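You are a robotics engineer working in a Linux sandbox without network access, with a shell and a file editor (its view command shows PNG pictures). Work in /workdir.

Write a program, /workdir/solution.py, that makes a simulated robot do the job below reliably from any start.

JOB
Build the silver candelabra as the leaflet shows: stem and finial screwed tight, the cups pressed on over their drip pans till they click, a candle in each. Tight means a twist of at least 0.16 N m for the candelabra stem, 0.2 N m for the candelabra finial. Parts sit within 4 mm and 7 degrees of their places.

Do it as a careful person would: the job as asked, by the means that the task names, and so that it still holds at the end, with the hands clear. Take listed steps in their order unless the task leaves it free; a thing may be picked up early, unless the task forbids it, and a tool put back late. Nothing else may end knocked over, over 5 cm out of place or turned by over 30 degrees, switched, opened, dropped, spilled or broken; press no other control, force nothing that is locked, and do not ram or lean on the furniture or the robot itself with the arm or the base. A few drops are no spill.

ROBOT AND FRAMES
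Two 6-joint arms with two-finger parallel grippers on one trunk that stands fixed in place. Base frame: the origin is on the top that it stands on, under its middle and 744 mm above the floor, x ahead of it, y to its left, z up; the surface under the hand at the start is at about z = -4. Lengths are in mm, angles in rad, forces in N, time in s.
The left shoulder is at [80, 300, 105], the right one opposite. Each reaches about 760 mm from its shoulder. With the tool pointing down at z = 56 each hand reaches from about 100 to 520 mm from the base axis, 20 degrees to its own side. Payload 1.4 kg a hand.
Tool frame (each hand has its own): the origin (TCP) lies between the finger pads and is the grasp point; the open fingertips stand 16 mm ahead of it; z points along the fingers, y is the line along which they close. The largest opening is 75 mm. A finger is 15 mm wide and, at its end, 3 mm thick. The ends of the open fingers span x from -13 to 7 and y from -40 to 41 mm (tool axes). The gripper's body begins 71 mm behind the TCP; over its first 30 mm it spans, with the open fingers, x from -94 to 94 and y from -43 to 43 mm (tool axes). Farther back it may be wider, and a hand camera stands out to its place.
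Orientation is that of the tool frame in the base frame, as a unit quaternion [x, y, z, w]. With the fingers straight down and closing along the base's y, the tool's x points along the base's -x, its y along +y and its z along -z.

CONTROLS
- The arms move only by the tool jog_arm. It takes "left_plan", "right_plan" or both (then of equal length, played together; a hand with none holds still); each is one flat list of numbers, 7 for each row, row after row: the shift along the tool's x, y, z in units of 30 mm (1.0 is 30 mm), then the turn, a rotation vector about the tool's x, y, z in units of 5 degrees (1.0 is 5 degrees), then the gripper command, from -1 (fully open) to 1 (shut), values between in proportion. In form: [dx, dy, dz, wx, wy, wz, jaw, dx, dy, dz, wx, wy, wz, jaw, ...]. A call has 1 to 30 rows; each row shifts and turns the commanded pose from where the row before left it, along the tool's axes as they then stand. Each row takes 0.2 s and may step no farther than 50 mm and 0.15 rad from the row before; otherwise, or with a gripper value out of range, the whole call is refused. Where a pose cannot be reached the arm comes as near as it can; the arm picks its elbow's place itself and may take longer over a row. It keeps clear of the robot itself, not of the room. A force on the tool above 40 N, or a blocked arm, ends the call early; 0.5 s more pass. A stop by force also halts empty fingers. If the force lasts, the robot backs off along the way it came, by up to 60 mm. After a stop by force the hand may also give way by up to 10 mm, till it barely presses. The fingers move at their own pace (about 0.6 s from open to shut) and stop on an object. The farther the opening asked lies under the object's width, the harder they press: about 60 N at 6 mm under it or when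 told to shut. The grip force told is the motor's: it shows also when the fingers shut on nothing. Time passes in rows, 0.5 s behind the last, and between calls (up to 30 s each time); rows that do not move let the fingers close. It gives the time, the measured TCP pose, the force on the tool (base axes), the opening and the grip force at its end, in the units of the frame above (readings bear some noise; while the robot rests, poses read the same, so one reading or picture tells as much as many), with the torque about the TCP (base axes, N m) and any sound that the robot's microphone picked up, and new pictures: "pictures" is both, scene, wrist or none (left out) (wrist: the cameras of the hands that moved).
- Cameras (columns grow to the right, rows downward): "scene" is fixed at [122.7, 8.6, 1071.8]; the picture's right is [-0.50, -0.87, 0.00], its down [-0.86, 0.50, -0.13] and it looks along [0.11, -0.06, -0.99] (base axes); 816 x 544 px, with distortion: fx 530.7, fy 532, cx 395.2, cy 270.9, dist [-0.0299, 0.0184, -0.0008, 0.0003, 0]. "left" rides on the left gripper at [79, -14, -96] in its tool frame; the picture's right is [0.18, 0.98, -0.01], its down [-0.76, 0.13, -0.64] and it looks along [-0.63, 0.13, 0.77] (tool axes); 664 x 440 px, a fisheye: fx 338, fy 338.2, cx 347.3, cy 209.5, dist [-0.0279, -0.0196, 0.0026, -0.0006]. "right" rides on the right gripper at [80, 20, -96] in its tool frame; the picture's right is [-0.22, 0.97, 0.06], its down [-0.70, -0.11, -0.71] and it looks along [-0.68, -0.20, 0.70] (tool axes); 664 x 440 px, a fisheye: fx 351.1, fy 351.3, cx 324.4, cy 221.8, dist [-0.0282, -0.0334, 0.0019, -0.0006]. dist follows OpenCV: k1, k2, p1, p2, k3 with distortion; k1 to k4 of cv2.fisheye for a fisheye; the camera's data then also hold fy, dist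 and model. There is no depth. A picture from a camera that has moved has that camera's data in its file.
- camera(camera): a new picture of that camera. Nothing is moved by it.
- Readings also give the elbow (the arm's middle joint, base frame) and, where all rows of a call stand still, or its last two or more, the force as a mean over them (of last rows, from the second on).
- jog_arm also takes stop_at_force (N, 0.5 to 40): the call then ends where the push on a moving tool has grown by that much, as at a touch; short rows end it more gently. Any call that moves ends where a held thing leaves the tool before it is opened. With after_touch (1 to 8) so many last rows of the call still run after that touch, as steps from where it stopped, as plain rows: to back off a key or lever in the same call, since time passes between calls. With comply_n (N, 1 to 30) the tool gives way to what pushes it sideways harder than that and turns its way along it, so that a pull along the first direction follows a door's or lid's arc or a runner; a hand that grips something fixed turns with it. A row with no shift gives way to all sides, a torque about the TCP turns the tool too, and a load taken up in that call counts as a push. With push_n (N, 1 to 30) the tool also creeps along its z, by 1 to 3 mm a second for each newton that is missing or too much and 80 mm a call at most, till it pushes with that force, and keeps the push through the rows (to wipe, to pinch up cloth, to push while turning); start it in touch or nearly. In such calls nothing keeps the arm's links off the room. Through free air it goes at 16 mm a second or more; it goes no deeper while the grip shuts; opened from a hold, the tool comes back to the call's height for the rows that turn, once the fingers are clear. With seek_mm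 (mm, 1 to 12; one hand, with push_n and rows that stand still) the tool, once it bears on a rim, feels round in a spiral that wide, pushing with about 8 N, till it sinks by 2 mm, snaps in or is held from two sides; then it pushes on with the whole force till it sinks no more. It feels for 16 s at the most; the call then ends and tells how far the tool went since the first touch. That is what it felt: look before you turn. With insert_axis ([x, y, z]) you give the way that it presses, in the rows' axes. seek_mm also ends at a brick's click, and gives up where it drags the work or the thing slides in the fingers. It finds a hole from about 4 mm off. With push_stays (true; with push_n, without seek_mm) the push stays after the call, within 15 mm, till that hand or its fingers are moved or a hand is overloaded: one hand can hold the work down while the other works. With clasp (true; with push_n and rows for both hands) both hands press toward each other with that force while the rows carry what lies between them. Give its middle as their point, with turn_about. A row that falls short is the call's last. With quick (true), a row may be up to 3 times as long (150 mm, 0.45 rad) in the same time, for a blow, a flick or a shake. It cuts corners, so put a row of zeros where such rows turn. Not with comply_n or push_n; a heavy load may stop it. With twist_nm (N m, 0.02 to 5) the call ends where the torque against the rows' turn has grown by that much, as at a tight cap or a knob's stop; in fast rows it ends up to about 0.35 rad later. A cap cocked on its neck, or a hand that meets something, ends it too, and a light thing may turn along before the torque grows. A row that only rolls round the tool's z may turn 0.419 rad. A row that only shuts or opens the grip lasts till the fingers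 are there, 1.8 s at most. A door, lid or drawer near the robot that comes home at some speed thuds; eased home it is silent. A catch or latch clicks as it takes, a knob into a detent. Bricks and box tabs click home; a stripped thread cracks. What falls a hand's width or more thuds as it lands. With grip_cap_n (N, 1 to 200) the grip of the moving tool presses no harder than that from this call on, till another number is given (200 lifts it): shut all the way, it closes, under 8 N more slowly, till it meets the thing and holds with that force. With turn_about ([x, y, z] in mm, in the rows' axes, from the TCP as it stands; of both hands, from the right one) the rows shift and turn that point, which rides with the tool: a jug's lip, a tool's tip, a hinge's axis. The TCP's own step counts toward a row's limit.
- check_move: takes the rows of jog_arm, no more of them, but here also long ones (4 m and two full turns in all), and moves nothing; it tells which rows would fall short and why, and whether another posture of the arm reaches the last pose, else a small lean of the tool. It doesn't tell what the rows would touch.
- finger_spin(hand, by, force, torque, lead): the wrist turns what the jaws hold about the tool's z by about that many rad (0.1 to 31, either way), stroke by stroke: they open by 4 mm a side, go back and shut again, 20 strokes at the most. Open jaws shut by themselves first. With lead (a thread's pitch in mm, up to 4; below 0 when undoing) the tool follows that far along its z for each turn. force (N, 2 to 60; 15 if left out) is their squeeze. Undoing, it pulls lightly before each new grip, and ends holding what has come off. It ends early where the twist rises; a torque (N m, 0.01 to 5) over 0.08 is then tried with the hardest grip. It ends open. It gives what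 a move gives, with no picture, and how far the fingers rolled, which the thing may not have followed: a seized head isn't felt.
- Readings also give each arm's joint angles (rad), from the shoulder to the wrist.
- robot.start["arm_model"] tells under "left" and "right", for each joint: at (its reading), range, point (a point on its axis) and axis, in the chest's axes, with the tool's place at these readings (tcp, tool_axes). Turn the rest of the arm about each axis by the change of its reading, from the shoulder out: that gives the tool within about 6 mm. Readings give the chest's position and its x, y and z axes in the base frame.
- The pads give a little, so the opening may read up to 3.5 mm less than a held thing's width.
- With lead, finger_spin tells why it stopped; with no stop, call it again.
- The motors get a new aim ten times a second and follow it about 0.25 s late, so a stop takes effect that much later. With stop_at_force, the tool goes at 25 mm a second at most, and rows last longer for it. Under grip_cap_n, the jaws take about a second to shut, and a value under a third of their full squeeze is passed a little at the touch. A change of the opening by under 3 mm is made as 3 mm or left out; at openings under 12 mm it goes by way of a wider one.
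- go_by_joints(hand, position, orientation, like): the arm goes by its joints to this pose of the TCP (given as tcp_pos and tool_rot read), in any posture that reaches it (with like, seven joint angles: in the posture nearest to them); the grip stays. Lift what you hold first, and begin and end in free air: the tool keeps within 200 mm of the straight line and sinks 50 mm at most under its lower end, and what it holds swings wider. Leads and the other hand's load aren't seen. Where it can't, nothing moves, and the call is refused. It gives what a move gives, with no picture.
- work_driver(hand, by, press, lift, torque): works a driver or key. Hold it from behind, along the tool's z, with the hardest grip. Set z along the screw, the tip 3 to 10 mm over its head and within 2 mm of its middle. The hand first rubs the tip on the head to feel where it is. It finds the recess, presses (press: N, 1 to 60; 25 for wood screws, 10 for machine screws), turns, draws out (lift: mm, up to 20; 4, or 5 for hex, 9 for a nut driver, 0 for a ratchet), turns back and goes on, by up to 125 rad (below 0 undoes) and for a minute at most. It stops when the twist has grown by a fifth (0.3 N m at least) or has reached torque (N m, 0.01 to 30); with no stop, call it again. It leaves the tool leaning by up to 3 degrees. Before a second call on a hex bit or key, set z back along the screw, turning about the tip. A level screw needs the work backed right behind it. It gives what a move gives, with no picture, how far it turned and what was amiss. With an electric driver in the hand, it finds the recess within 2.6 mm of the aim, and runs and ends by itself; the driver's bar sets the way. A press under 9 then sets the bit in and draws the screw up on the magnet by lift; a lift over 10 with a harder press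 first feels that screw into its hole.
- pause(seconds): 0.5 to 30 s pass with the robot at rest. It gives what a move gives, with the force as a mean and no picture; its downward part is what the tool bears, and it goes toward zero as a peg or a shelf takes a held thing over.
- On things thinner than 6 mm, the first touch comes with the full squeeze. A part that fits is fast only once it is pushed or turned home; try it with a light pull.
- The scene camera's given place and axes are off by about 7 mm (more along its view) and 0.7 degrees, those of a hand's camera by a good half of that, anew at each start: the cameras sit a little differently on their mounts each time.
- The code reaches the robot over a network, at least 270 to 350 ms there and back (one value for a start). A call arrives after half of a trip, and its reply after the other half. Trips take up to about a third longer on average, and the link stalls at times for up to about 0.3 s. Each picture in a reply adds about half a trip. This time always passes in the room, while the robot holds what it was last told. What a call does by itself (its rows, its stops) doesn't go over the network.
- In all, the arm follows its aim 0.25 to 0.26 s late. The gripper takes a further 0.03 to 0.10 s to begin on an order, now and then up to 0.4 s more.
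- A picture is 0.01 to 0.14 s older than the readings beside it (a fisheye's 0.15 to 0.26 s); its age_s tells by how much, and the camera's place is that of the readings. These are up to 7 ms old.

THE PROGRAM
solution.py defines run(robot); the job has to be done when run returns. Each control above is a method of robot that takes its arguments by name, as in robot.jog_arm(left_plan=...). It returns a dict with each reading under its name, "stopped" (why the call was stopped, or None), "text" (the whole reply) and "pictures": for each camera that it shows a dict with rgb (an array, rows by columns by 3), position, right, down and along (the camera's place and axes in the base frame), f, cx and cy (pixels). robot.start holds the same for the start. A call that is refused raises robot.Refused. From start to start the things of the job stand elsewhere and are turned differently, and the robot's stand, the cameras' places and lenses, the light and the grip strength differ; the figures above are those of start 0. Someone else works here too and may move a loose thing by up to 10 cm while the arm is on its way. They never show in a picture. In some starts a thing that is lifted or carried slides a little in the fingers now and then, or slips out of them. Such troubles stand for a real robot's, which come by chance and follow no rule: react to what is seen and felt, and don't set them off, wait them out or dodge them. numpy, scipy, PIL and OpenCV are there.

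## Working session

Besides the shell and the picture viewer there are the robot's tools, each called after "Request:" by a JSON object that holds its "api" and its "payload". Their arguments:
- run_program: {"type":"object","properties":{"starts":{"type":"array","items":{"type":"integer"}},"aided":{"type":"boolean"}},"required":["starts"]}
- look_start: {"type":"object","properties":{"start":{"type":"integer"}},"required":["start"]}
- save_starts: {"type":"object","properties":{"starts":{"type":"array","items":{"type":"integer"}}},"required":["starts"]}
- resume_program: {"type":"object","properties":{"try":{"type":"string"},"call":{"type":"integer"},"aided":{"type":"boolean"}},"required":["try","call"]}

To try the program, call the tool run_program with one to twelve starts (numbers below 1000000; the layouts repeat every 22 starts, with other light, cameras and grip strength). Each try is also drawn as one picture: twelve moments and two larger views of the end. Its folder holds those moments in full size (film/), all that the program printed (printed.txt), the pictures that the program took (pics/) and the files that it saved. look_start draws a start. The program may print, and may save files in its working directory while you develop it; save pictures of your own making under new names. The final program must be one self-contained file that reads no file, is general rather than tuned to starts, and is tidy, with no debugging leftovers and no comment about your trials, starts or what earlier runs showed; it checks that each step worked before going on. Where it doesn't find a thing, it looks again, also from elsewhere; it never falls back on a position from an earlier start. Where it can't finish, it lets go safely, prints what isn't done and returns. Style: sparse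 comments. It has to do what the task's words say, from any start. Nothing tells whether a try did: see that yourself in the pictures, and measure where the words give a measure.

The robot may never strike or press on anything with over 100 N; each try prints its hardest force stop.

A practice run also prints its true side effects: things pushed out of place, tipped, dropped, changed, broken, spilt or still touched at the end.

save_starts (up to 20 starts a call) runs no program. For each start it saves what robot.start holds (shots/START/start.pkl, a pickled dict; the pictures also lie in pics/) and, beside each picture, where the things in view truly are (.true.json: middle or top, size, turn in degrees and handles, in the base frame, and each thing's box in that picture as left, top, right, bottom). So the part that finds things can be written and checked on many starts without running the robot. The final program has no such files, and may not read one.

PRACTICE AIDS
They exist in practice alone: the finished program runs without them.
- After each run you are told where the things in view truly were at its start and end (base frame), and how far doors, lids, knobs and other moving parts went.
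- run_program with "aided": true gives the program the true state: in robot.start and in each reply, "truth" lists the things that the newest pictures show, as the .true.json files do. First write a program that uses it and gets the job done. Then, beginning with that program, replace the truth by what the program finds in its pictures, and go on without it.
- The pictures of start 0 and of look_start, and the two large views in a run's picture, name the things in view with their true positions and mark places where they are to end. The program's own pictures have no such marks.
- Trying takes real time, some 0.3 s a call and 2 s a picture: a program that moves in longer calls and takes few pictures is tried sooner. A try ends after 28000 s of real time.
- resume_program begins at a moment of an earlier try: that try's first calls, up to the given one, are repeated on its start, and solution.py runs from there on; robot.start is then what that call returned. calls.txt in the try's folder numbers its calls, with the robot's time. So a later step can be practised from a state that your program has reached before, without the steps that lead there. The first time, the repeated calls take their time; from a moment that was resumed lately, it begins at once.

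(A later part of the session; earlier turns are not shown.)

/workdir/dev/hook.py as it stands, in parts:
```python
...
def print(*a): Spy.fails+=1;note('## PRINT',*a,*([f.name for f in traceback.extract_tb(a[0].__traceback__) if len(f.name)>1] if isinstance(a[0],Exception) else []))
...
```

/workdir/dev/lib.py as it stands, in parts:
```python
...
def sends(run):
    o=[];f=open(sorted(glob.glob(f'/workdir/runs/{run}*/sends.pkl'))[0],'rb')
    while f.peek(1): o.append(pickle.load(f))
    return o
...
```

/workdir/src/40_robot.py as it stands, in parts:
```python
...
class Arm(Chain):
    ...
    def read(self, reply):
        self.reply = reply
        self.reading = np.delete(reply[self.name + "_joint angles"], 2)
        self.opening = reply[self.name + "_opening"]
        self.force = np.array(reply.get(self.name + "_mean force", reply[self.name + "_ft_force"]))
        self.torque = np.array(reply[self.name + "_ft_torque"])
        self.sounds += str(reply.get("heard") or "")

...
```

```bash
cd /workdir; cat src/50_room.py; cat dev/hook.py dev/xr.py dev/build.sh dev/lg.sh
```

```text
# ---------------------------------------------------------------- keeping clear

def finger_points():
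    points = []
    for z in (16, 11, 5, -2, -9, -16, -24, -33, -43, -54):
        edge = np.interp(-z, [-16, -5, 2, 15, 30, 40, 47], [-6, -13, -18, -32, -50, -70, -94])
        for x in np.linspace(edge, 7.5, int((7.5 - edge) / (9.5 - 0.2 * z)) + 2):
            points += [(x, 0, z), (x, min(8.6 - 0.35 * z, 26), z)]
    return np.array(points)


def beads(a, b, count, radius):
    return columns(np.linspace(a, b, count), [radius])


FINGER_POINTS = finger_points()
PARKED = np.array([-0.7, -0.35, 1.8, 0.95, np.pi / 2, 0])


def arm_balls(arm, q):
    """Centres and radii of balls that cover the arm, the hand and its camera."""
    camera = (88, 17 * arm.side, -106)
    by_link = ([beads((0, -16, z), (0, 16, z), 2, 31) for z in np.linspace(0, 264, 8)],
               [beads((50, 0, 55), (245, 0, 60), 6, 36)],
               [beads((50, 0, -74), (78, 0, -74), 2, 35), beads((40, 0, -25), (40, 0, -25), 1, 30)],
               [beads((-44, 0, -95), (-44, 0, -175), 4, 32), beads(camera, camera, 1, 20),
                beads((0, 0, -110), camera, 5, 9)] + [beads((-84, y, -74), (-3, y, -74), 5, 12) for y in (-33, 0, 33)])
    by_link = [np.vstack(balls) for balls in by_link]
    return (np.concatenate([apply(T, balls[:, :3]) for T, balls in zip(arm.links(q), by_link)], -2),
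            np.concatenate([balls[:, 3] for balls in by_link]))


def robot_in(view):
    """The robot's own bodies as they stood for that view."""
    arm, other = view.arm, view.arm.other
    balls, radii = arm_balls(arm, view.joints[0])
    return [*hand_bodies(view.pose @ inv(arm.mount), view.openings[0]), (Balls(balls[:14], radii[:14]), np.eye(4)),
            *hand_bodies(other.forward(view.joints[1]), view.openings[1]),
            (Balls(*arm_balls(other, view.joints[1])), np.eye(4))]


class Room:
    """The table, the parts on it, and all else as a map of heights."""
    CELL, CORNER, SIZE = 8.0, np.array([-120.0, -920.0]), (124, 214)

    def __init__(self, arms):
        self.arms, self.parts, self.fixtures, self.rng = arms, [], [Part("mast", np.eye(4))], np.random.default_rng(1)
        ahead = table_grid(self.CELL, 0)[..., 0]
        self.set_map(0.0, np.where(ahead > 540, 300, 112) * (ahead > 60))

    def set_map(self, table, heights):
        self.table, self.heights = table, heights
        solid = (np.arange(48) + 0.5) * self.CELL < heights[..., None]
        solid[0, 0, 0] = True
        self.gap = np.float32(ndimage.distance_transform_edt(~solid) - 0.5 * ndimage.distance_transform_edt(solid)) * self.CELL

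    @contextlib.contextmanager
    def imagining(self, parts):
        real, self.parts = self.parts, parts
        try:
            yield
        finally:
            self.parts = real

    def cells(self, P):
        at = ((P - [*self.CORNER, self.table]) / self.CELL).astype(int)
        return tuple(np.moveaxis(np.clip(at, 0, np.array(self.gap.shape) - 1), -1, 0))

    def distance(self, P, reach, parts):
        """Distance from points to the nearest thing; beyond their reach it may be too large."""
        d = np.minimum(self.gap[self.cells(P)], P[..., 2] - self.table)
        bottom = P[..., 2] - reach
        at = np.nonzero(bottom < max((p.top for p in parts), default=0))
        order = np.argsort(bottom[at])
        at = tuple(a[order] for a in at)
        X, bottom, reach, least = P[at], bottom[at], np.broadcast_to(reach, d.shape)[at], d[at]
        for part in parts:
            offset = X[:np.searchsorted(bottom, part.top)] - part.centre
            near = np.nonzero(offset[:, 0] ** 2 + offset[:, 1] ** 2 < (part.breadth + reach[:len(offset)]) ** 2)[0]
            if len(near):
                least[near] = np.minimum(least[near], part.shape.distance((X[near] - part.pose[:3, 3]) @ part.pose[:3, :3]))
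        d[at] = least
        return d

    def clearance(self, arm, Q, opening, parts=None, now=False):
        """Room around the arm in each posture, in units of what is needed; under 0 it touches.

        Unless it is for now, the hand is empty and the other arm parked."""
        parts = [p for p in self.parts if p is not arm.part] if parts is None else parts
        tool = arm.forward(Q)
        finger = FINGER_POINTS + np.broadcast_to(opening, len(Q))[:, None, None] * [0, 0.5, 0]
        balls, radii = arm_balls(arm, Q)
        points = [balls[:, 8:], apply(tool, finger), apply(tool, finger * [1, -1, 1])]
        need = [np.where(radii[8:] > 30, 10, 6), *[1 + 0.06 * norm(FINGER_POINTS - 16 * UP)] * 2]
        if now and arm.part is not None:
            points.append(apply(tool @ arm.hold, arm.part.shape.sparse[::3]))
            need.append(np.full(points[-1].shape[1], 6))
        P, need, count = np.concatenate(points, 1), np.concatenate(need), len(radii) - 8
        size = np.r_[radii[8:], np.zeros(len(need) - count)]
        d = self.distance(P, size + 5 * need, parts + self.fixtures)
        other = arm.other
        coarse = np.r_[:count, count:len(need):9]
        postures = np.array([other.joints(), *other.next_postures] if now else [PARKED])
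        theirs = arm_balls(other, postures)[0].reshape(-1, 3)
        for centres, radius, which in ((theirs, np.tile(radii, len(postures)) + 8, coarse),
                                       (balls[:, :14], radii[:14] + 5, coarse[14:]),
                                       (np.array([a.base - 70 * UP for a in self.arms]), 42, coarse[8:])):
            A, B = P[:, which], np.swapaxes(centres, -1, -2)
            squares = (A * A).sum(-1, keepdims=True) - 2 * A @ B + (B * B).sum(-2, keepdims=True)
            d[:, which] = np.minimum(d[:, which], (np.sqrt(np.abs(squares)) - radius).min(-1))
        return ((d - size) / need).min(1)

    def route(self, arm, goal, tried=0):
        """Corners of a joint path to the goal."""
        start, rng = arm.joints(), np.random.default_rng(tried)
        if play(goal) < 0:
            raise Failed("the goal is out of reach")
        opening = max(arm.opening, arm.jaw)
        ends = self.clearance(arm, np.array([start, goal]), opening, now=True)

        def shortfall(corners):
            Q = np.vstack([np.linspace(a, b, int(np.abs((a - b) * [2, 2, 2, 1, 1, 1]).max() / 0.08) + 2)
                           for a, b in zip(corners, corners[1:])])
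            wanted = np.minimum(ends[0] + 8 * norm(Q - start), ends[1] + 8 * norm(Q - goal)) - 0.5
            return np.max(np.minimum(wanted, 3) - self.clearance(arm, Q, opening, now=True))

        best = (shortfall([start, goal]) if not tried else np.inf, [start, goal])
        for attempt in range(150):
            if best[0] <= attempt / 100:
                break
            shares = np.array([[0.5]] if attempt % 2 else [[0.15], [0.85]])
            vias = start + shares * (goal - start)
            vias += min(1, 0.2 + attempt / 40) * (rng.normal(0, 0.35, vias.shape) + [0, -0.5, -0.15, 0, 0, 0])
            vias = np.clip(vias, np.maximum(LOW + 0.1, [-9, -0.6, 0.5, -9, -9, -9]), HIGH - 0.1)
            corners = [start, *vias, goal]
            if np.abs(arm.inverse(arm.forward(vias)) - vias).max() < 1e-3:
                best = min(best, (shortfall(corners), corners), key=first)
        if best[0] > 2.7:
            raise Failed("there is no clear way")
        return np.array(best[1])

    def viewpoints(self, arm, focus, rate, near=165, far=340, now=True):
        """Clear postures whose camera has the focus in view, best first, and their costs."""
        count = 5000
        Q = self.rng.uniform([-0.8, 0.2, 1.5, -0.3, 0.6, -1.8], [0.8, 0.2, 1.5, 2.2, 2.54, 1.8], (count, 6))
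        Q[:, 0] += arm.side * heading(focus - arm.base)
        R = (arm.forward(Q) @ arm.mount)[:, :3, :3]
        ray = unit(self.rng.uniform([-0.45, -0.42, 1], [0.45, -0.15, 1], (count, 3)))
        eyes = focus - (R @ ray[..., None])[..., 0] * self.rng.uniform(near, far, (count, 1))
        Q = arm.inverse(frame(R, eyes) @ inv(arm.mount))
        Q, eyes = Q[strain(Q) < 5], eyes[strain(Q) < 5]
        cost = rate(eyes) + strain(Q) + 0.1 * norm(Q - arm.joints())
        best = np.argsort(cost)[:300]
        Q, eyes, cost = Q[best], eyes[best], cost[best]
        room = self.clearance(arm, Q, arm.opening, now=now) if len(Q) else cost
        cost = cost + 0.3 * np.maximum(5 - room, 0)
        best = np.argsort(np.where(room > 2.9, cost, np.inf))[:(room > 2.9).sum()]
        return Q[best], eyes[best], cost[best]


# ---------------------------------------------------------------- choosing holds

BACK, HOPELESS = frame(p=(0, 0, -45)), 40
HAND_PROFILE = np.array([(7.5, 16), (-6, 16), (-94, -47), (-76, -180), (105, -95)])


def strain(q):
    """The cost of postures near the joints' ends or stretched out."""
    stretched = np.maximum(0.62 - q[..., 2], 0) / 0.2 + np.maximum(np.abs(q[..., 4] - np.pi / 2) - 0.9, 0) / 0.3
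    return np.where(play(q) > 0.04, np.maximum(1 - play(q) / 0.25, 0) ** 2 + stretched ** 2, np.inf)


def crowding(clearance):
    return np.maximum(2.5 - clearance, 0) ** 2 / 3 + 8 * np.maximum(0.3 - clearance, 0)


def hold_costs(room, arm, part, pose, lift, wanted=slice(None), holds=None, roughly=False):
    """What it costs this arm to have the part at that pose in each grasp, and to come and go."""
    grasps = GRASPS[part.kind]
    holds, opening = (grasps.poses[wanted], grasps.opening[wanted]) if holds is None else (holds, np.array([arm.opening + 12]))
    tool = pose @ holds
    lowest = tool[..., 2, 3] + (tool[..., 2, ::2] @ HAND_PROFILE.T).min(-1) - np.abs(tool[..., 2, 1]) * opening[:, None] / 2
    at = (tool[..., 2, 2] < 0.2) & (lowest > room.table - 3)
    Q, cost = np.zeros((3, *at.shape, 6)), np.full(at.shape, np.inf)
    Q[:, at] = arm.inverse(np.stack([tool[at], tool[at] @ BACK, shifted(tool[at], lift)]))
    cost[at] = strain(Q[:, at]).max(0) + (tool[at][:, 2, 1] / 0.4) ** 2 * (0.6 < tilt(pose) < 2.5)
    if roughly:
        return cost + crowding(lowest - room.table)
    others = [p for p in room.parts if p is not part and norm(p.centre - pose[:3, 3]) < 450]
    for q, parts in ((Q[0], others + [Part(part.kind, pose)]), (Q[1], others), (Q[2], others)):
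        places = np.argwhere(cost < HOPELESS)
        for start in range(0, len(places), 100):
            at = tuple(places[start:start + 100].T)
            cost[at] += crowding(room.clearance(arm, q[at], opening[at[0]], parts))
    return np.where(cost < HOPELESS, cost, np.inf)


def lift_for(part):
    """How far a part goes straight up before it is free."""
    return 35 if tilt(part.pose) < 0.5 and (part.kind in ("arm", "candle") or part.centre[2] > 70) else 14


import pickle,time,os,sys,traceback,zlib,resource
np.set_printoptions(precision=1,suppress=True,linewidth=200)
def overlay(v,bodies,n=330,others=()):
    P,T,w=visible_edges(v,bodies,[*others,*v.clutter]);A=np.vstack([apply(p,s.sparse) for s,p in bodies]);P0=(A.min(0)+A.max(0))/2
    z=unit(P0-v.eye);x=unit(np.cross(v.pose[:3,1],z));y=np.cross(z,x);Dd=norm(P0-v.eye)
    pr=lambda Q:np.c_[Q@x,Q@y]*(Dd/(Q@z))[:,None]
    half=np.abs(pr(A-v.eye)).max()*1.15
    g=np.linspace(-half,half,n);uv=v.project(P0+g[None,:,None]*x+g[:,None,None]*y).astype(np.float32)
    im=cv2.remap(np.ascontiguousarray(v.rgb[...,::-1]),uv[...,0],uv[...,1],cv2.INTER_CUBIC)
    for a,b in zip((pr(P-v.eye)/half+1)/2*(n-1),w): cv2.circle(im,tuple(np.round(a*8).astype(int).tolist()),5,(0,0,255) if b==1 else (0,200,0),-1,cv2.LINE_AA,3)
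    return im
class Spy:
    n=0;t0=time.time();truth=[];now=0;busy=0;fails=0
    def __init__(s,robot): s.r=robot;s.start=dict(robot.start);s.Refused=robot.Refused
    def __getattr__(s,name):
        def f(**k):
            t=time.time()
            try: r=getattr(s.r,name)(**k)
            except s.Refused as e: note('!! refused',name,str(e)[:140]);raise
            Spy.n+=1;Spy.busy+=time.time()-t;Spy.now=r.get('time',Spy.now)
            if r.get('pictures'): Spy.truth=r.get('truth') or []
            ex={a:b for a,b in r.items() if not a.startswith(('left_','right_','chest')) and a not in('text','time','pictures','truth','taken','arm_model') and 'joints allow' not in a and b}
            if ex: note('!!',str(ex)[:160])
            return r
        return f
def note(*a):
    with open('log.txt','a') as f: __import__('builtins').print('%d t%.0f'%(Spy.n,Spy.now),*a,file=f)
def print(*a): Spy.fails+=1;note('## PRINT',*a,*([f.name for f in traceback.extract_tb(a[0].__traceback__) if len(f.name)>1] if isinstance(a[0],Exception) else []))
NAME={'foot':'foot','stem':'a stem','hub':'hub','finial':'finial','arm':'a arm','pan':'drip pan','cup':' cup','candle':'red candle'}
def say(kind,near):
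    T=[t for t in Spy.truth if NAME[kind] in t['name']]
    if T: t=min(T,key=lambda t:norm(t['centre']-near));note('   T',t['name'],t['centre'],'yaw',t['yaw'],'tilt',t['tilt'],'d',t['centre']-near)
def state(a,tag=''): note(a.name[0],tag,a.pose()[:3,3],'lag',(a.aim-a.reading)/DEG,'F',a.force,(a.torque*100).round().astype(int),'o',a.opening)
_fit=fit
def fit(views,group,pose,free,others=(),*a,**k):
    T,s=_fit(views,group,pose,free,others,*a,**k);by=sys._getframe(1).f_code.co_name
    if by not in('merit','fit_trays','evidence'):
        g=[(group,np.eye(4))] if isinstance(group,Shape) else group;nm=[n for n in SHAPES if SHAPES[n] is g[-1][0]][0] if isinstance(group,Shape) else 'host%d'%len(g)
        c=a[0] if a else apply(g[-1][1],g[-1][0].centre);note('  ',by,''.join(v.arm.name[0] for v in views),nm,'%.2f'%s,apply(T,c)-apply(pose,c),rotvec(T[:3,:3]@pose[:3,:3].T)/DEG)
        for v in views: cv2.imwrite('f%04d_%s_%s.jpg'%(v.n,by,nm),overlay(v,[(sh,T@o) for sh,o in g],others=others))
    return T,s
def wrapm(cls,name,before=None,after=None):
    f=getattr(cls,name)
    def g(*a,**k):
        if before: before(*a,**k)
        r=f(*a,**k)
        if after: after(r,*a,**k)
        return r
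    setattr(cls,name,g)
def _looked(v,self,arm):
    v.n=Spy.n
    pickle.dump(dict(pic=dict(arm.reply['pictures'][arm.name],rgb=cv2.imencode('.png',v.rgb[...,::-1])[1]),tool=arm.pose(),mount=arm.mount,opening=arm.opening,hold=arm.hold,held=arm.part and arm.part.kind,arm=arm.name,q=arm.joints(),offset=arm.offset,q2=arm.other.joints(),o2=arm.other.opening,truth=Spy.truth,parts=[(p.kind,p.pose,p.placed) for p in self.room.parts]),open('v%04d.pkl'%Spy.n,'wb'))
wrapm(Eyes,'look',after=_looked)
def save(B,pending=None):
    class P(pickle.Pickler):
        def persistent_id(s,o):
            if isinstance(o,Spy): return 'robot',
            if isinstance(o,type) and globals().get(o.__name__) is o: return 'class',o.__name__
            if isinstance(o,Shape): return next((('shape',n) for n in SHAPES if SHAPES[n] is o),('mat',(o.box[1]-2).tolist()))
            if isinstance(o,dict) and 'pictures' in o: return 'reply',{k:v for k,v in o.items() if k!='pictures'}
            if isinstance(o,np.ndarray) and o.nbytes>2e5:
                n='a%08x.npz'%zlib.crc32(o.tobytes())
                if not os.path.exists(n): np.savez_compressed(n,o)
                return 'array',n
    P(open('s%04d.pkl'%Spy.n,'wb')).dump((B,pending))
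def restore(robot,path):
    class U(pickle.Unpickler):
        def persistent_load(s,p):
            k=p[0]
            return robot if k=='robot' else globals()[p[1]] if k=='class' else SHAPES[p[1]] if k=='shape' else p[1] if k=='reply' else np.load(os.path.dirname(path)+'/'+p[1])['arr_0'] if k=='array' else Shape(slab(2*p[1][0],-p[1][1],p[1][1],0,6))
    B,pending=U(open(path,'rb')).load();B.grudges={k:np.zeros((2,len(g.cost))) for k,g in GRASPS.items()}
    return B,pending
_send=Arm.send
def send(self,aims,rest=2,**o):
    try: _send(self,aims,rest,**o)
    finally:
        with open('sends.pkl','ab') as f: pickle.dump(dict(n=Spy.n,t=Spy.now,h=self.name,aim=self.aim,read=self.reading,q=self.joints(),F=self.force,M=self.torque,o=self.opening,jaw=self.jaw,g=self.reply[self.name+'_grasp_force'],rows=len(aims),rest=rest,held=self.part and self.part.kind,by=sys._getframe(2).f_code.co_name),f)
Arm.send=send
_settle=Arm.settle
def settle(self):
    a=self.reading;_settle(self);d=(self.reading-a)/DEG
    if np.abs(d).max()>2.5: note('settle moved',d,'lag',(self.aim-self.reading)/DEG)
Arm.settle=settle
def report(self,arm,seat,t):
    if arm.part is None: return state(arm,t)
    p=arm.pose()@arm.hold;note('  ',t,seat.miss(p),'tilt',rotvec(seat.pose[:3,:3].T@p[:3,:3])/DEG,'F',arm.force)
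Fitter.report=report
def _carry(s,part,picks,place,costs):
    t=picks+costs[...,None];a,k,j=np.unravel_index(t.argmin(),t.shape);G=GRASPS[part.kind];seat=isinstance(place,Seat)
    note('# carry',part.kind,part.centre.round(),'lr'[a],k,'%.1f %.1f'%(picks[a,k,j],costs[a,k]),'seat' if seat else 'table',(place.pose if seat else place)[:3,3].round(),'lean %.0f'%(180-tilt(G.poses[k,0])/DEG))
wrapm(Builder,'carry',_carry)
wrapm(Builder,'next_kind',save)
wrapm(Hands,'pick',after=lambda r,s,arm,part,g:(note('   picked',arm.width),say(part.kind,part.centre)))
wrapm(Fitter,'insert',lambda s,arm,seat:(save(s,('insert',arm,seat)),note('   insert')))
wrapm(Fitter,'gauge',after=lambda r,s,arm,*a:say(arm.part.kind,arm.part.centre))
wrapm(Fitter,'check_seat',lambda s,part,seat,v:say(part.kind,apply(seat.pose,part.shape.centre)),lambda r,s,part,seat,v:note('# seated',part.kind,seat.miss(part.pose),'%.1f'%(tilt(inv(seat.pose)@part.pose)/DEG),part.fast))
wrapm(Builder,'recover',lambda s,t:note('# recover'))
wrapm(Eyes,'examine',lambda s,p:note('# examine',p.kind,p.centre,'%.2f'%p.merit))
wrapm(Eyes,'peek',after=lambda r,s,p,*a:note('   peek',p,[v.n for v in r]))
wrapm(Chart,'search',after=lambda r,s,*a:note('   search',*['%s%s%.1f'%(p.kind[:3],p.centre[:2].round().astype(int),p.merit) for p in r[0] if len(r[0])<6],'|',*['%s%s%.1f'%(p.kind[:3],p.centre[:2].round().astype(int),p.merit) for p in r[1]][:5]))
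wrapm(Eyes,'explore',after=lambda r,s:note('# explored',{k:v for k,v in s.missing().items() if v},'table %.1f'%s.room.table))
RESUME=STOP=None
_run=run
def run(robot):
    robot=Spy(robot)
    if STOP: wrapm(Builder,'next_kind',after=lambda r,s:STOP(r,s) and (_ for _ in ()).throw(SystemExit))
    if RESUME:
        B,pending=restore(robot,'/workdir/runs/'+RESUME);Spy.n=int(RESUME[-8:-4]);Builder.explore=lambda s:None;Builder.__init__=lambda s,r:s.__dict__.update(B.__dict__);_nk=Builder.next_kind
        def nk(s): Builder.next_kind=_nk;getattr(s,pending[0])(*pending[1:]);return s.next_kind()
        if pending: Builder.next_kind=nk
    try: _run(robot)
    except SystemExit: pass
    except Exception: note('## CRASH',traceback.format_exc()[-900:])
    note('# end real %.0f busy %.0f cpu %.0f mem %d'%(time.time()-Spy.t0,Spy.busy,time.process_time(),resource.getrusage(0).ru_maxrss/1000))
STOP=lambda k,B:Spy.fails>=3
cd /workdir; cat src/*.py dev/hook.py $(for f in $@; do echo dev/$f.py; done) > solution.py; python3 -c "import runpy;runpy.run_path('solution.py')"
# lg.sh RUN START FROM TO [grep -v pattern]
awk -v a=$3 -v b=$4 '$1>=a && $1<=b' /workdir/runs/$(printf %03d $1)_start$2*/log.txt | sed -E 's/ t[0-9]+ +/ /; s/ +/ /g; s/\[ /[/g; s/ \]/]/g; s/\.([] ])/\1/g; s/candelabra //; s/\.0,/,/g' | grep -Ev "${5:-zzz}" | cut -c1-130
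```

```bash
cd /workdir; cat src/25_parts.py src/26_grasps.py src/30_fit.py; cat dev/lib.py
```

```text
def hub_outline():
    quarter = np.vstack([[[28, -7.4], [28, 7.4]], arc(14.2, 31.4, 58.6, 4)])
    turns = [about(2, k * np.pi / 2)[:2, :2].T for k in range(4)]
    holes = [square(3.9, SOCKET_RADIUS)[::-1] @ t for t in turns]
    return [np.vstack([quarter @ t for t in turns]), arc(7, 345, 0, 24), *holes]


def pegs(xs, y, top):
    return [lathe([(0, 8), (3.5, 8), (3.5, top), (0, top)], x, y, 4) for x in xs]


SOCKET_RADIUS, ARM_SPAN = 20.5, 75.0
SHAPES = {
    "foot": Shape(lathe([(0, 0), (69.5, 0), (69, 6.9), (64, 10), (57.5, 15.1), (34.5, 20.2), (21, 29), (17, 34),
                         (3.5, 34), (3.5, 46.5), (2.5, 47.5), (0, 47.5)], step=2)),
    "stem": Shape(lathe([(3.8, 12), (3.8, 0), (16, 0), (16, 14), (10.3, 22), (14.2, 34), (14.2, 56), (9, 70.8),
                         (12.4, 79), (12.4, 85), (6.6, 85), (6.6, 103.7), (3.5, 103.7), (3.5, 117.5), (2.5, 118.5),
                         (0, 118.5)])),
    "hub": Shape(prism(hub_outline(), 0, 22)),
    "finial": Shape(lathe([(3.8, 12), (3.8, 0), (11.1, 0), (11.1, 13.7), (7.3, 20), (13.2, 33), (13.2, 45.7),
                           (4.2, 56.2), (5.3, 62.4), (0, 68.5)])),
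    "arm": Shape(prism([square(3.5)], -19.8, 1), prism([square(5.7)], 0, 6.1),
                 tube([(0, 4), (3, 16.6), (11, 22.8), (22, 20.8), (30.6, 9.2), (42.2, -5), (55.8, -9.1),
                       (68.4, -4.1), (ARM_SPAN, 5.6), (ARM_SPAN, 15)], 3.6),
                 lathe([(0, 12.7), (3.6, 12.7), (10.9, 20.4), (10.9, 23.5), (3.6, 23.5), (3.6, 38.7), (3, 39.7),
                        (0, 39.7)], ARM_SPAN)),
    "pan": Shape(lathe([(4.2, 2.3), (4.2, 0), (10, 0), (26, 5.3), (26, 11.4), (24.7, 11.4), (24.7, 5.7), (10, 2.3),
                        (4.2, 2.3), (4.2, 2.2)])),
    "cup": Shape(lathe([(0, 0), (9.4, 0), (9.3, 3.6), (8.1, 6.6), (8.4, 11), (13.5, 17.2), (13.5, 35.1), (14.1, 38),
                        (11.4, 38), (10.5, 36), (10.5, 20), (0, 20)])),
    "candle": Shape(lathe([(0, 0), (10, 0), (10, 82), (2.5, 94), (0.8, 94), (0.8, 102), (0, 102)])),
    "pan tray": Shape(slab(324, -114, 114, 0, 8), slab(274, -93, -59, 8, 26), *pegs((-120, -40, 40, 120), 0, 16)),
    "arm tray": Shape(slab(324, -114, 114, 0, 8), slab(260, 30, 39, 8, 18), slab(260, 79, 99, 8, 28),
                      *pegs((-112, 112), -70, 16)),
    "plate": Shape(slab(84, -114, 114, 0, 22)),
    "mast": Shape(lathe([(0, 0), (57, 0), (57, 20), (30, 40), (30, 500), (0, 500)], step=8)),
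}
WEIGHT = {"foot": 20, "stem": 3.6, "hub": 1.3, "finial": 1.6, "arm": 0.8, "pan": 0.4, "cup": 0.7, "candle": 0.25}
BALANCE = {"stem": (0, 0, 45), "finial": (0, 0, 31), "arm": (42, 0, 10)}


class Part:
    def __init__(self, kind, pose, shape=None):
        self.kind, self.shape, self.weight = kind, shape or SHAPES[kind], WEIGHT.get(kind)
        self.pose, self.balance = pose, np.array(BALANCE.get(kind, self.shape.centre), float)
        self.seat, self.placed, self.fast, self.merit, self.examined = None, kind == "foot", False, 0.0, False

    @property
    def pose(self):
        return self.body[1]

    @pose.setter
    def pose(self, pose):
        self.body, self.centre, skin = (self.shape, pose), apply(pose, self.shape.centre), apply(pose, self.shape.sparse)
        self.top, self.breadth = skin[:, 2].max() + 3, norm((skin - self.centre)[:, :2]).max() + 3


# ---------------------------------------------------------------- ways to take hold

def across(lean, sink=None):
    """The tool gripping a rod that runs up the z axis, leaning so many degrees from straight above.

    The fingertips pass the rod's middle by sink mm."""
    R = about(1, lean * DEG) @ FLIP
    if sink is None:
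        return frame(R) @ frame(p=(1, 0, -7))
    corner = R @ np.array([[7.5, 0, 16], [-6, 0, 16]]).T
    side = np.sign(lean)
    return frame(R, (-side * (sink + (side * corner[0]).min()), 0, -(R @ [0, 0, 16 - sink])[2]))


class Grasps:
    """Tool poses in the part's frame, by kind of hold and by the part's symmetry.

    Makeshift holds serve only to get a part out of a tight spot."""

    def __init__(self, holds, makeshift, turns, force=200, spare=9):
        poses, self.width, self.cost = (np.array(a) for a in zip(*holds, *makeshift))
        self.poses = frame(about(2, np.arange(turns) * 2 * np.pi / turns)) @ poses[:, None]
        self.proper, self.force = np.arange(len(poses)) < len(holds), force
        self.opening = np.minimum(self.width + 2 * np.where(self.proper, spare, 5), 75)


def round_holds(height, width, leans, sink=None):
    return [(shifted(across(s * lean, sink if lean > 48 else None), height * UP), width, (lean / 60) ** 2)
            for lean in leans for s in (-1, 1)]


def pinches(*spots, sinks=(3.5, 7)):
    """Holds by the fingertips from all round. A spot is a middle, the turn of the closing line, a width and a cost."""
    return [(frame(R @ about(1, spin * DEG), middle) @ frame(p=(0, 0, sink - 16)), width, cost + 3 / sink)
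            for middle, R, width, cost in spots for spin in range(0, 360, 9) for sink in sinks]


def waists(*spots):
    return pinches(*[(height * UP, np.eye(3), width, cost) for height, width, cost in spots])


def arm_holds():
    holds = []
    for x, z, slope, cost in ((30, 9.9, -52, 0), (37, 1.3, -51, 0.1), (49, -7, -17, 0.4), (55.8, -9, 0, 0.6),
                              (62, -6.6, 22, 0.8)):
        station = frame(about(1, (90 - slope) * DEG), (x, 0, z))
        for roll, lean, sink in itertools.product((0, 45, 78, 90, 102, 135), (60, 75, 90, 105, 120), (3.5, 5.5)):
            for half, s in itertools.product((0, 180), (-1, 1)):
                pose = station @ frame(about(2, (roll + half) * DEG)) @ across(s * lean, sink)
                holds.append((pose, 7.2, cost + 0.4 * (5.5 - sink) + 0.3 * abs(lean - 90) / 30))
    return holds


def arm_pinches():
    stations = ((0, -11, 0), (14, 22.3, 100), (34, 5, 141), (56, -9, 90), (ARM_SPAN, 9, 0), (ARM_SPAN, 33, 0))
    return pinches(*[((x, 0, z), about(1, slope * DEG) @ about(2, s * roll * DEG), 7.2, 1) for x, z, slope in stations
                     for roll in (10, 40, 65, 90, 115, 140, 170) for s in (-1, 1)], sinks=(3,))


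def end_to_end(length):
    return [(frame(about(0, s * np.pi / 2), length / 2 * UP) @ frame(p=-7 * UP), length, 2) for s in (-1, 1)]


LEANS = (20, 30, 40, 53, 57, 61, 66, 72, 80, 90)
GRASPS = {
    "stem": Grasps(round_holds(45, 28.4, LEANS, 11), waists((40, 28.4, 0.2), (50, 28.4, 0.2), (59, 28.4, 2), (72, 24, 3), (20, 29, 3)), 24),
    "hub": Grasps(round_holds(13, 55.6, (5, 15, 25, 35, 45)),
                  waists((14, 55.6, 0)) + pinches(((21, 0, 13), np.eye(3), 14.8, 1)), 4),
    "finial": Grasps(round_holds(40, 26, LEANS, 10), waists((39, 26, 0), (7, 22, 1.5)), 24),
    "arm": Grasps(arm_holds(), arm_pinches(), 1, spare=6),
    "pan": Grasps(round_holds(8.5, 52, (5, 12, 19, 26, 33, 40)), waists((8.5, 52, 0)), 24, force=25),
    "cup": Grasps(round_holds(29, 27, LEANS, 10), waists((26, 27, 0)) + end_to_end(38), 24),
    "candle": Grasps(round_holds(62, 20, LEANS, 7), waists((30, 20, 0.3), (55, 20, 0), (76, 20, 0.3)), 24, force=15),
}


# ---------------------------------------------------------------- fitting shapes to pictures

def edge_profiles(view, P, T, reach):
    """How much of an edge there is at each step across the projected model edges."""
    uv = view.project(P)
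    tangent = view.project(P + 0.5 * T) - uv
    length = norm(tangent) * norm(P - view.eye) / (0.5 * view.f[0])
    n = unit(tangent)[:, ::-1] * [1, -1]
    t = np.arange(-reach, reach + 0.01, 0.5)
    at = (uv[:, None] + n[:, None] * t[:, None]).astype(np.float32)
    S = cv2.remap(view.tensor(), at[..., 0], at[..., 1], cv2.INTER_LINEAR)
    aligned = S[..., 1] * (n[:, :1] ** 2 - n[:, 1:] ** 2) + S[..., 2] * 2 * n[:, :1] * n[:, 1:]
    g = cv2.GaussianBlur(np.sqrt(np.maximum(S[..., 0] + aligned, 0) / 2), (5, 1), 1.0)
    before, after = np.roll(g, 1, 1), np.roll(g, -1, 1)
    peak = (g > before) & (g >= after)
    peak[:, :2] = peak[:, -2:] = False
    i, j = np.nonzero(peak)
    top, a, b = g[i, j], before[i, j], after[i, j]
    place = 2 * (j + (a - b) / (2 * (a + b - 2 * top)))
    strength = np.clip(aligned[i, j] / (S[i, j, 0] + 1e-9), 0, 1) ** 3 * top ** 1.5 / (top ** 1.5 + 1)
    peaks = np.zeros((len(P), 2 * len(t) - 1), np.float32)
    peaks[i, np.round(place).astype(int)] = strength
    return peaks, n, length, S[:, len(t) // 2, 3] > 0.5


def spread(peaks, sigma):
    """Each peak widened to a bell of that many pixels."""
    out = peaks.copy()
    for k in range(1, min(int(10 * sigma) + 1, peaks.shape[1])):
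        bell = peaks * np.float32(np.exp(-0.5 * (k / 4 / sigma) ** 2))
        np.maximum(out[:, k:], bell[:, :-k], out=out[:, k:])
        np.maximum(out[:, :-k], bell[:, k:], out=out[:, :-k])
    return out


def visible_edges(view, bodies, others=(), thin=1):
    """Edges of the (shape, pose) bodies that the view can see."""
    found = []
    for k, (shape, pose) in enumerate(bodies):
        P, T, w = shape.edges(apply(inv(pose), view.eye), thin)
        P, T = apply(pose, P), T @ pose[:3, :3].T
        for m, (other, where) in enumerate([*bodies, *others]):
            if m != k:
                back = inv(where)
                free = ~other.hides(apply(back, P), apply(back, view.eye), -0.35 if m < len(bodies) else 1.0)
                P, T, w = P[free], T[free], w[free]
        found.append((P, T, w))
    return [np.concatenate(a) for a in zip(*found)]


def displaced(pose, d, centre):
    return shifted(turned(pose, rotation(d[3:]), centre), d[:3])


def freedom(shift, turn, axes=np.eye(3)):
    """Likely errors of a pose: mm along and degrees about the axes."""
    sigma = np.r_[np.broadcast_to(shift, 3), np.broadcast_to(turn, 3) * DEG]
    return (np.kron(np.eye(2), axes) * sigma)[:, sigma > 0]


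def fit(views, group, pose, free, others=(), centre=None, stages=(2.0, 1.2, 0.8, 0.7), thin=1):
    """Fits a rigid group of (shape, offset) to the views. Returns the pose and a score of 0 to 1."""
    if isinstance(group, Shape):
        group = [(group, np.eye(4))]
    if centre is None:
        centre = np.mean([apply(offset, shape.centre) for shape, offset in group], axis=0)
    rng, size = np.random.default_rng(0), free.shape[1]
    x, score = np.zeros(size), 0.0
    for stage, sigma in enumerate(stages):
        now = displaced(pose, free @ x, apply(pose, centre))
        reach = (24, 10, 6)[min(stage, 2)] if size else 4
        tables, rates, weights = [], [], []
        for view in views:
            bodies = [(shape, now @ offset) for shape, offset in group]
            P, T, w = visible_edges(view, bodies, [*others, *view.clutter], thin * (2 if sigma > 1 else 1))
            if not len(P):
                continue
            peaks, n, length, seen = edge_profiles(view, P, T, reach)
            grad = np.stack([((view.project(P + e / 2) - view.project(P - e / 2)) * n).sum(1) for e in np.eye(3)], 1)
            tables.append(peaks[seen])
            rates.append((np.c_[grad, np.cross(P - apply(now, centre), grad)] @ free)[seen])
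            weights.append((w * np.minimum(length, 1))[seen])
        if sum(map(len, weights)) < 8:
            return pose, 0.0
        table, J, w = spread(np.vstack(tables), sigma), np.vstack(rates), np.concatenate(weights)
        w, J = (w / w.sum()).astype(np.float32), (4 * J.T).astype(np.float32)
        first = np.arange(len(w), dtype=np.int32) * table.shape[1]

        def support(steps):
            at = np.clip(steps.astype(np.float32) @ J + (4 * reach + 0.5), 0, 8 * reach).astype(np.int32)
            return table.ravel()[at + first] @ w

        # An annealed swarm, whose steps move the edges by about the same amount in all directions.
        swarm = np.zeros((1, size))
        stiffness = (J * w) @ J.T / 16
        for pixels in np.geomspace(reach / 4, sigma / 10, 9) if size else ():
            shake = np.linalg.cholesky(np.linalg.inv(stiffness / pixels ** 2 + np.eye(size) * reach / 4 / pixels))
            trial = swarm[rng.integers(len(swarm), size=500)] + rng.standard_normal((500, size)) @ shake.T
            trial = np.vstack([swarm, trial])
            swarm = trial[np.argsort(0.003 * ((trial + x) ** 2).sum(1) - support(trial))[:25]]
        x, score = x + swarm[0], float(support(swarm[:1])[0])
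    return displaced(pose, free @ x, apply(pose, centre)), score


def evidence(views, group, pose, others=()):
    return fit(views, group, pose, np.zeros((6, 0)), others, stages=(0.8,))[1]
import sys,pickle,time,glob,os
for f in sorted(glob.glob('/workdir/src/*.py')): exec(compile(open(f).read(),f,'exec'))
np.set_printoptions(precision=2,suppress=True,linewidth=170)
_h=open('/workdir/dev/hook.py').read();exec(_h[_h.index('def overlay'):_h.index('class Spy')])
def paste(rows,out='/tmp/m.png'):
    R=[np.hstack([np.pad(i,((0,max(j.shape[0] for j in r)-i.shape[0]),(0,0),(0,0))) for i in r]) for r in rows if r]
    cv2.imwrite(out,np.vstack([np.pad(i,((0,0),(0,max(j.shape[1] for j in R)-i.shape[1]),(0,0))) for i in R]))
def sends(run):
    o=[];f=open(sorted(glob.glob(f'/workdir/runs/{run}*/sends.pkl'))[0],'rb')
    while f.peek(1): o.append(pickle.load(f))
    return o
def loadview(path):
    d=pickle.load(open(path,'rb'));p=dict(d['pic']);p['rgb']=cv2.imdecode(p['rgb'],1)[...,::-1];v=View(p);v.d=d
    if d.get('tool') is not None:
        v.pose=d['tool']@d['mount'];v.clutter=hand_bodies(d['tool'],d['opening'])
        if 'q2' in d:
            o=Chain([h for h in SIDE if h!=d['arm']][0]);v.clutter+=hand_bodies(o.forward(d['q2']),d['o2'])+[(Balls(*arm_balls(o,d['q2'])),np.eye(4))]
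    return v
def V(run,n): return loadview(glob.glob('/workdir/runs/%03d*/v%04d.pkl'%(run,n))[0])
def survey(s):
    S=pickle.load(open(f'/workdir/shots/{s}/start.pkl','rb'))
    class Rb: start=S
    H=Hands(Rb());Vs=[];T={}
    for f in sorted(glob.glob(f'/workdir/runs/02[34]_start{s}/v*.pkl')):
        v=loadview(f);v.arm=[a for a in H.arms if a.name==v.d['arm']][0];v.joints=[v.d['q'],v.d['q2']];v.openings=[v.d['opening'],v.d['o2']];Vs.append(v)
        v.clutter=robot_in(v)
        for t in v.d['truth']: T[(t['name'],tuple(np.round(np.array(t['centre'])/1)))]=t
    return H,Vs,list(T.values())
def calibrated(s):
    H,Vs,T=survey(s);z,P,A=pickle.load(open(f'/workdir/dev/cal/{s}.pkl','rb'));H.room.table=z
    for v,p in zip(Vs,P): v.pose=p
    for a,d in zip(H.arms,A): a.offset,a.flex,a.mount,a.root=d
    for v in Vs: v.joints=[v.joints[0]+v.arm.offset,v.joints[1]+v.arm.other.offset];v.clutter=robot_in(v)
    return H,Vs,T
NAME={'foot':'candelabra foot','stem':'candelabra stem','hub':'candelabra hub','finial':'candelabra finial','arm':'candelabra arm','pan':'drip pan','cup':'candle cup','candle':'red candle'}
DEBUG=[]
```

```bash
cd /workdir; for s in 0 8 15; do echo "== $s"; grep '#' runs/025_start$s/log.txt | cut -c1-150; done; cat dev/en.py
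```

```text
== 0
103 t225 # explored {} table -1.4
103 t225 # carry stem [442.  85.  14.] l 7 0.2 0.6 seat [421. -31.  32.] lean 53
134 t316 # seated stem [ 0.9 -0.1  5.2] 0.5 False
199 t503 # seated stem [-0.5 -0.7  0. ] 0.2 True
199 t503 # carry hub [131. -16.   9.] r 4 2.7 0.1 seat [427. -37. 117.] lean 25
236 t578 # seated hub [-0.3  0.4 -0.8] 0.4 False
236 t578 # examine finial [157.4 283.5  11.2] 1.23
251 t621 # carry finial [158. 284.  12.] r 10 2.9 0.7 seat [427. -37. 138.] lean 61
288 t699 # seated finial [ 0.6 -0.2  7.8] 0.2 False
398 t999 # seated finial [-0.6  0.8  1.4] 1.4 True
398 t999 # carry arm [220. 199.  16.] r 173 0.7 0.6 seat [409. -25. 138.] lean 95
407 t1027 ## PRINT the arm sits badly in the fingers build install carry insert
407 t1027 # recover
430 t1076 # carry arm [128.  80.   8.] r 177 1.2 0.6 seat [405. -27. 139.] lean 83
514 t1247 ## PRINT the arm does not go in build install carry insert
514 t1247 # recover
537 t1295 # carry arm [309. 127.  12.] l 354 1.2 2.3 seat [439. -47. 139.] lean 74
565 t1363 # seated arm [ 0.1 -0.7 -0.1] 1.4 False
565 t1363 # carry arm [125.  82.   8.] r 149 0.3 0.3 seat [403. -27. 139.] lean 78
598 t1439 # seated arm [ 0.1 -0.   1. ] 1.5 False
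598 t1439 # carry arm [367.  -6. 149.] l 71 0.0 0.1 seat [411. -55. 139.] lean 51
630 t1510 # seated arm [-1.  -0.1  1.1] 2.3 False
630 t1510 # examine arm [617.5 264.3   9. ] 1.40
641 t1549 # carry arm [617. 263.   8.] l 4306 2.1 0.1 table [151.  49.   6.] lean 54
659 t1592 # carry arm [125.  82.   7.] l 189 0.6 0.1 seat [431. -19. 139.] lean 71
689 t1660 # seated arm [-0.2 -0.1 -0.3] 1.6 False
689 t1660 # carry arm [297. 265.  20.] r 641 0.6 1.5 seat [403. -27. 139.] lean 89
723 t1734 # seated arm [-0.4  0.2 -0.1] 1.6 False
723 t1734 # carry pan [ 223. -205.   19.] r 4 0.1 0.1 seat [ 374. -121.  160.] lean 19
734 t1764 ## PRINT the pan is gone build install carry pick
734 t1764 # recover
743 t1781 # end real 1773 busy 1587 cpu 171 mem 357
== 8
215 t507 # explored {'candle': 1} table -3.0
215 t507 # carry stem [ 210. -129.   10.] l 7 0.9 0.6 seat [ 343. -134.   30.] lean 53
247 t578 # seated stem [0.4 0.  5.3] 0.5 False
312 t762 # seated stem [-0.1 -0.3  0.7] 2.7 True
312 t762 # carry hub [377.  75.  15.] r 2 0.8 0.1 seat [ 345. -136.  115.] lean 15
342 t825 # seated hub [-0.5 -0.6 -0.7] 0.5 False
342 t825 # examine finial [421.  -68.2   8.5] 1.10
355 t858 # carry finial [419. -64.  11.] r 18 0.9 2.7 seat [ 344. -136.  136.] lean 90
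388 t924 # seated finial [0.2 0.8 7.2] 1.0 False
493 t1199 # seated finial [-0.8  0.2  1.6] 1.3 True
493 t1199 # carry arm [520. 129.  10.] l 1158 0.6 6.6 seat [ 354. -152.  136.] lean 91
538 t1299 ## PRINT the path is out of reach build install carry insert engage follow
538 t1299 # recover
583 t1405 # carry arm [162. 119.  11.] l 670 1.2 0.4 seat [ 362. -127.  137.] lean 74
615 t1484 # seated arm [-0.2 -0.   0.4] 2.3 False
615 t1484 # carry arm [251. -62.   5.] r 189 0.5 0.1 seat [ 334. -118.  137.] lean 71
653 t1571 # seated arm [-1.3 -0.4  1.8] 3.0 False
653 t1571 # carry arm [299. 156.  19.] r 115 1.2 1.5 seat [ 353. -154.  137.] lean 60
736 t1747 ## PRINT the arm does not go in build install carry insert
736 t1747 # recover
763 t1809 # carry arm [ 527. -466.    7.] r 111 1.2 0.1 seat [ 353. -154.  137.] lean 71
845 t1976 ## PRINT the arm does not go in build install carry insert
845 t1976 # recover
872 t2043 # end real 1983 busy 1793 cpu 171 mem 380
== 15
103 t222 # explored {} table -5.1
103 t222 # carry stem [97. 87.  9.] r 7 0.3 0.5 seat [ 374. -193.   29.] lean 53
135 t316 # seated stem [-0.   0.7  5.1] 1.1 False
200 t498 # seated stem [ 0.6 -0.1  0.4] 1.1 True
200 t498 # carry hub [409. -36.  10.] l 8 0.2 0.4 seat [ 371. -198.  114.] lean 45
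239 t576 # seated hub [-0.8  1.  -0.3] 0.6 False
239 t576 # carry finial [568. 117.   7.] l 75 0.6 0.0 table [ 230. -186.    6.] lean 63
257 t615 # carry finial [ 197. -177.   10.] r 7 0.2 0.6 seat [ 370. -197.  135.] lean 53
267 t640 ## PRINT the finial is gone build install carry insert reach move follow send send check_hold
267 t640 # recover
290 t689 # examine finial [ 114.4 -201.5    8.6] 1.76
303 t729 # carry finial [ 114. -202.    7.] r 116 6.0 0.0 table [ 214. -204.    6.] lean 108
308 t743 ## PRINT the right arm stopped: row 9 (row 9: the arm would meet the robot's body; short by 8.0 mm and 0.052 rad) build install carry pick re
308 t743 # recover
320 t767 # carry finial [ 114. -202.    7.] r 116 7.3 0.0 table [ 214. -204.    6.] lean 108
327 t788 ## PRINT the right arm stopped: row 8 (row 8: the arm would meet the robot's body; short by 11.0 mm and 0.052 rad) build install carry pick r
327 t788 # recover
339 t812 # end real 678 busy 584 cpu 75 mem 358
import sys,re,glob
for d in sys.argv[1:]:
  for f in sorted(glob.glob(f'/workdir/runs/{d}/log.txt')):
    print('\n==',f.split('/')[3],end='')
    for l in open(f):
        w=l.split()
        if len(w)<3: continue
        if '# carry' in l and 'seat' in l: print('\n'+w[0],w[4],end=': ')
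        m=re.search(r'^\d+ t\d+ +([a-z]+) ?(\d*) \[([^\]]*)\] tilt',l)
        if m and m[1] not in('stop','more','stroke'):
            v=[float(x) for x in m[3].split()]
            print(('\n     ' if m[1]=='start' else '')+m[1][:2]+m[2]+('(%.0f,%.0f,%.1f)'%tuple(v) if m[1] not in('sink','press') else '=%.1f'%v[2]),end=' ')
```

```bash
cd /workdir; sh dev/lg.sh 25 0 715 740; ls runs/025_start0 | grep f07[23]
```

```text
715 sink 0 [-0.9 -0.2 0.2] tilt [-0.1 -0.1 0.3] F [-0.5 0.9 3.7]
716 sink 0 [0.9 -1.9 0.1] tilt [-0.7 -0.4 0.6] F [-0.6 -0.7 4.1]
718 find_hold r arm 0.45 [0.7 -0.6 0.3] [-1.1 -0.1 -3.3]
718 anchor r host7 0.35 [-0.8 0.7 -0.4] [0.2 0.3 -0.2]
718 anchor r host3 0.31 [0.3 0.2 0.7] [-0.2 -0.1 -0.1]
718 anchor l host7 0.30 [0.4 0.4 1] [0.2 0.5 -0.2]
718 anchor l host3 0.36 [0 -0.1 0.1] [-0.2 0.7 -0.1]
718 gauge rl arm 0.29 [-0.8 0.7 -0.5] [-0.5 -0.5 0.9]
718 T arm [367, -9, 146.0] yaw 150.0 tilt 1 d [-0.4 -1.2 -2.3]
718 seen [-0.4 1.7 0.1] tilt [0.4 0.9 -1.8] F [-0.3 -0.6 3.5]
723 T arm [367, -10, 146.0] yaw 151.0 tilt 2 d [-0.5 -2.4 -2.9]
723 anchor r host7 0.36 [-1.1 0.5 -0.1] [-0.2 0.5 -0.1]
723 anchor r host3 0.34 [0.8 -0.2 -0.1] [-0.4 -0.1 0.3]
723 anchor l host7 0.30 [-0.2 0.6 0.2] [0.2 0.5 -0.2]
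723 anchor l host3 0.37 [0.1 -0.5 -0.2] [-0.2 0.7 -0.1]
723 check_seat rl arm 0.31 [0.3 -0.4 -0.1] [-1.6 -0.4 0.5]
723 # seated arm [-0.4 0.2 -0.1] 1.6 False
723 # carry pan [223 -205 19] r 4 0.1 0.1 seat [374 -121 160] lean 19
728 pick r pan 0.41 [1.1 1.1 -0.5] [-0.2 -1.2 -0.3]
734 ## PRINT the pan is gone build install carry pick
734 # recover
f0722_anchor_host3.jpg
f0722_anchor_host7.jpg
f0722_check_seat_arm.jpg
f0723_anchor_host3.jpg
f0723_anchor_host7.jpg
f0723_check_seat_arm.jpg
f0728_pick_pan.jpg
```

```bash
cd /workdir; export OMP_NUM_THREADS=1; cat > /tmp/a.py <<'E'
exec(open('/workdir/dev/lib.py').read())
for s in sends('025_start0'):
    if 724<=s['n']<=736: print(s['n'],s['by'],s['h'],s['o'],s['jaw'],s['g'],s['F'],s['rows'],s['rest'],s['t'])
E
python3 /tmp/a.py; sed -n '728,736p' runs/025_start0/calls.txt | cut -c1-200; python3 dev/en.py '025_*'
```

```text
724 move left 17.4 17.4 0.0 [1.2 1.  1.8] 21 0 1743.3
726 move right 69.9 70 0.0 [-2.3  0.4 -2.5] 22 0 1749.8
728 g right 69.9 70 0.1 [-2.11  0.21 -1.86] 0 1 1751.9
729 pick right 69.9 70 0.0 [ 0.4 -0.8  0.9] 7 1 1754.7
730 pick right 69.9 70 0.1 [-0.1  -0.71  0.38] 1 2 1756.2
731 pick right 47.4 0.0 20.8 [-0.4  -0.86  0.19] 0 3 1759.0
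732 let_go right 47.4 0.0 21.3 [ 0.5 -0.4 -0.1] 1 1 1760.2
733 let_go right 70.7 70.0 0.1 [-0.82 -0.22 -0.67] 0 1 1761.5
734 let_go right 70.7 70.0 0.1 [-0.41  0.55 -1.46] 6 2 1764.0
735 move right 70.7 70.0 0.0 [-0.7 -2.1 -2.7] 7 0 1766.3
728 1751.9 s jog_arm
729 1754.7 s jog_arm
730 1756.2 s jog_arm
731 1759.0 s jog_arm
732 1760.2 s jog_arm
733 1761.5 s jog_arm
734 1764.0 s jog_arm
735 1766.3 s jog_arm
736 1767.3 s go_by_joints

== 025_start0
103 stem: 
     st(-3,1,16.7) sl(1,1,7.3) up(2,2,5.2) si0=4.5 se(1,1,5.1) 
199 hub: 
     st(-2,-0,20.3) sl(2,1,10.0) up(2,1,1.0) si0=0.0 se(-0,0,-0.5) 
251 finial: 
     st(-3,-0,14.7) sl(1,1,8.4) up(2,1,7.6) si0=8.1 si1=8.7 si2=7.5 si0=7.9 se(0,-1,7.8) 
398 arm: 
430 arm: 
     st(-2,1,28.3) sl(-1,-5,21.4) up(-3,-8,20.5) 
     st(-0,-3,23.3) sl(3,4,14.2) up(4,5,10.5) 
     st(-2,3,21.5) sl(-3,-5,19.5) up(-5,-8,19.9) 
     st(-4,-2,22.1) sl(6,6,18.3) up(8,13,-10.0) 
     st(0,3,22.6) sl(4,-7,19.8) up(6,-10,21.7) 
     st(0,-3,24.4) sl(5,13,-3.9) up(11,19,-30.1) 
537 arm: 
     st(-2,2,22.3) sl(-0,-0,14.3) up(0,1,5.3) si0=0.2 si0=-0.3 se(-0,0,0.7) 
565 arm: 
     st(-2,-2,22.6) sl(1,2,15.3) up(-0,3,10.9) si0=9.5 si0=0.3 si0=-0.0 se(-2,2,2.2) 
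598 arm: 
     st(-1,2,23.5) sl(-0,-0,20.5) up(-1,-0,9.6) si0=1.0 si0=1.1 se(-0,-0,1.2) 
659 arm: 
     st(-1,2,23.0) sl(0,-1,19.1) up(1,-0,6.8) si0=-1.0 si0=-0.8 se(2,1,-1.1) 
689 arm: 
     st(-1,2,24.0) sl(-1,2,13.4) up(-1,2,1.8) si0=0.2 si0=0.1 se(-0,2,0.1) 
723 pan: 
== 025_start15
103 stem: 
     st(-3,0,17.7) sl(-0,-1,7.4) up(1,-1,6.5) si0=6.5 se(0,0,5.2) 
200 hub: 
     st(-2,-0,19.4) sl(1,0,12.8) up(1,0,3.3) si0=-0.1 si0=-0.6 se(-0,2,-0.9) 
257 finial: 
== 025_start8
215 stem: 
     st(-2,0,17.3) sl(1,1,7.4) up(2,1,5.0) si0=5.2 se(0,-0,5.3) 
312 hub: 
     st(-2,0,21.4) sl(0,-1,10.2) up(-0,-1,1.1) si0=-0.2 si0=-0.6 se(0,-0,-0.1) 
355 finial: 
     st(1,-2,14.8) sl(0,2,9.6) up(1,4,8.0) si0=7.4 se(0,1,7.2) 
493 arm: 
     st(-2,2,21.9) sl(1,-1,17.0) up(2,-1,6.5) si0=-0.7 si0=-1.0 se(-1,32,9.1) 
     st(-1,2,24.1) sl(4,-3,12.6) up(3,-4,1.3) si0=-6.2 se(8,-40,-10.0) 
583 arm: 
     st(-2,2,22.2) sl(1,0,14.3) up(0,1,0.9) si0=0.1 se(0,-0,0.7) 
615 arm: 
     st(-2,3,23.3) sl(-0,-0,13.1) up(-0,0,5.9) si0=3.0 si0=0.7 si0=-0.2 se(-0,1,1.4) 
653 arm: 
     st(-2,2,24.0) sl(2,-4,18.6) up(5,-4,10.4) 
     st(-1,-1,23.3) sl(4,-3,8.2) up(7,-4,-0.6) 
     st(-0,3,22.6) sl(0,-7,13.7) up(1,-7,5.0) 
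     st(-2,-3,22.1) sl(4,-3,8.3) up(8,-4,-2.0) 
     st(0,2,21.5) sl(-1,-7,12.3) up(-2,-6,5.2) 
     st(-1,-2,23.3) sl(5,-2,9.2) up(8,-7,-2.7) 
763 arm: 
     st(-1,-2,21.9) sl(-1,3,19.0) up(-1,3,19.4) 
     st(-0,2,23.1) sl(0,-6,14.2) up(0,-6,2.8) 
     st(0,-2,23.0) sl(-1,4,18.9) up(-1,5,21.2) 
     st(-0,3,21.9) sl(-1,-5,16.0) up(-0,-6,11.8) 
     st(-0,-3,23.1) sl(-0,6,18.9) up(0,5,9.5) si0=0.9 si0=1.2 se(-1,11,3.3) 
     st(0,2,22.1) sl(0,-5,20.1) up(2,-5,13.2) 
```

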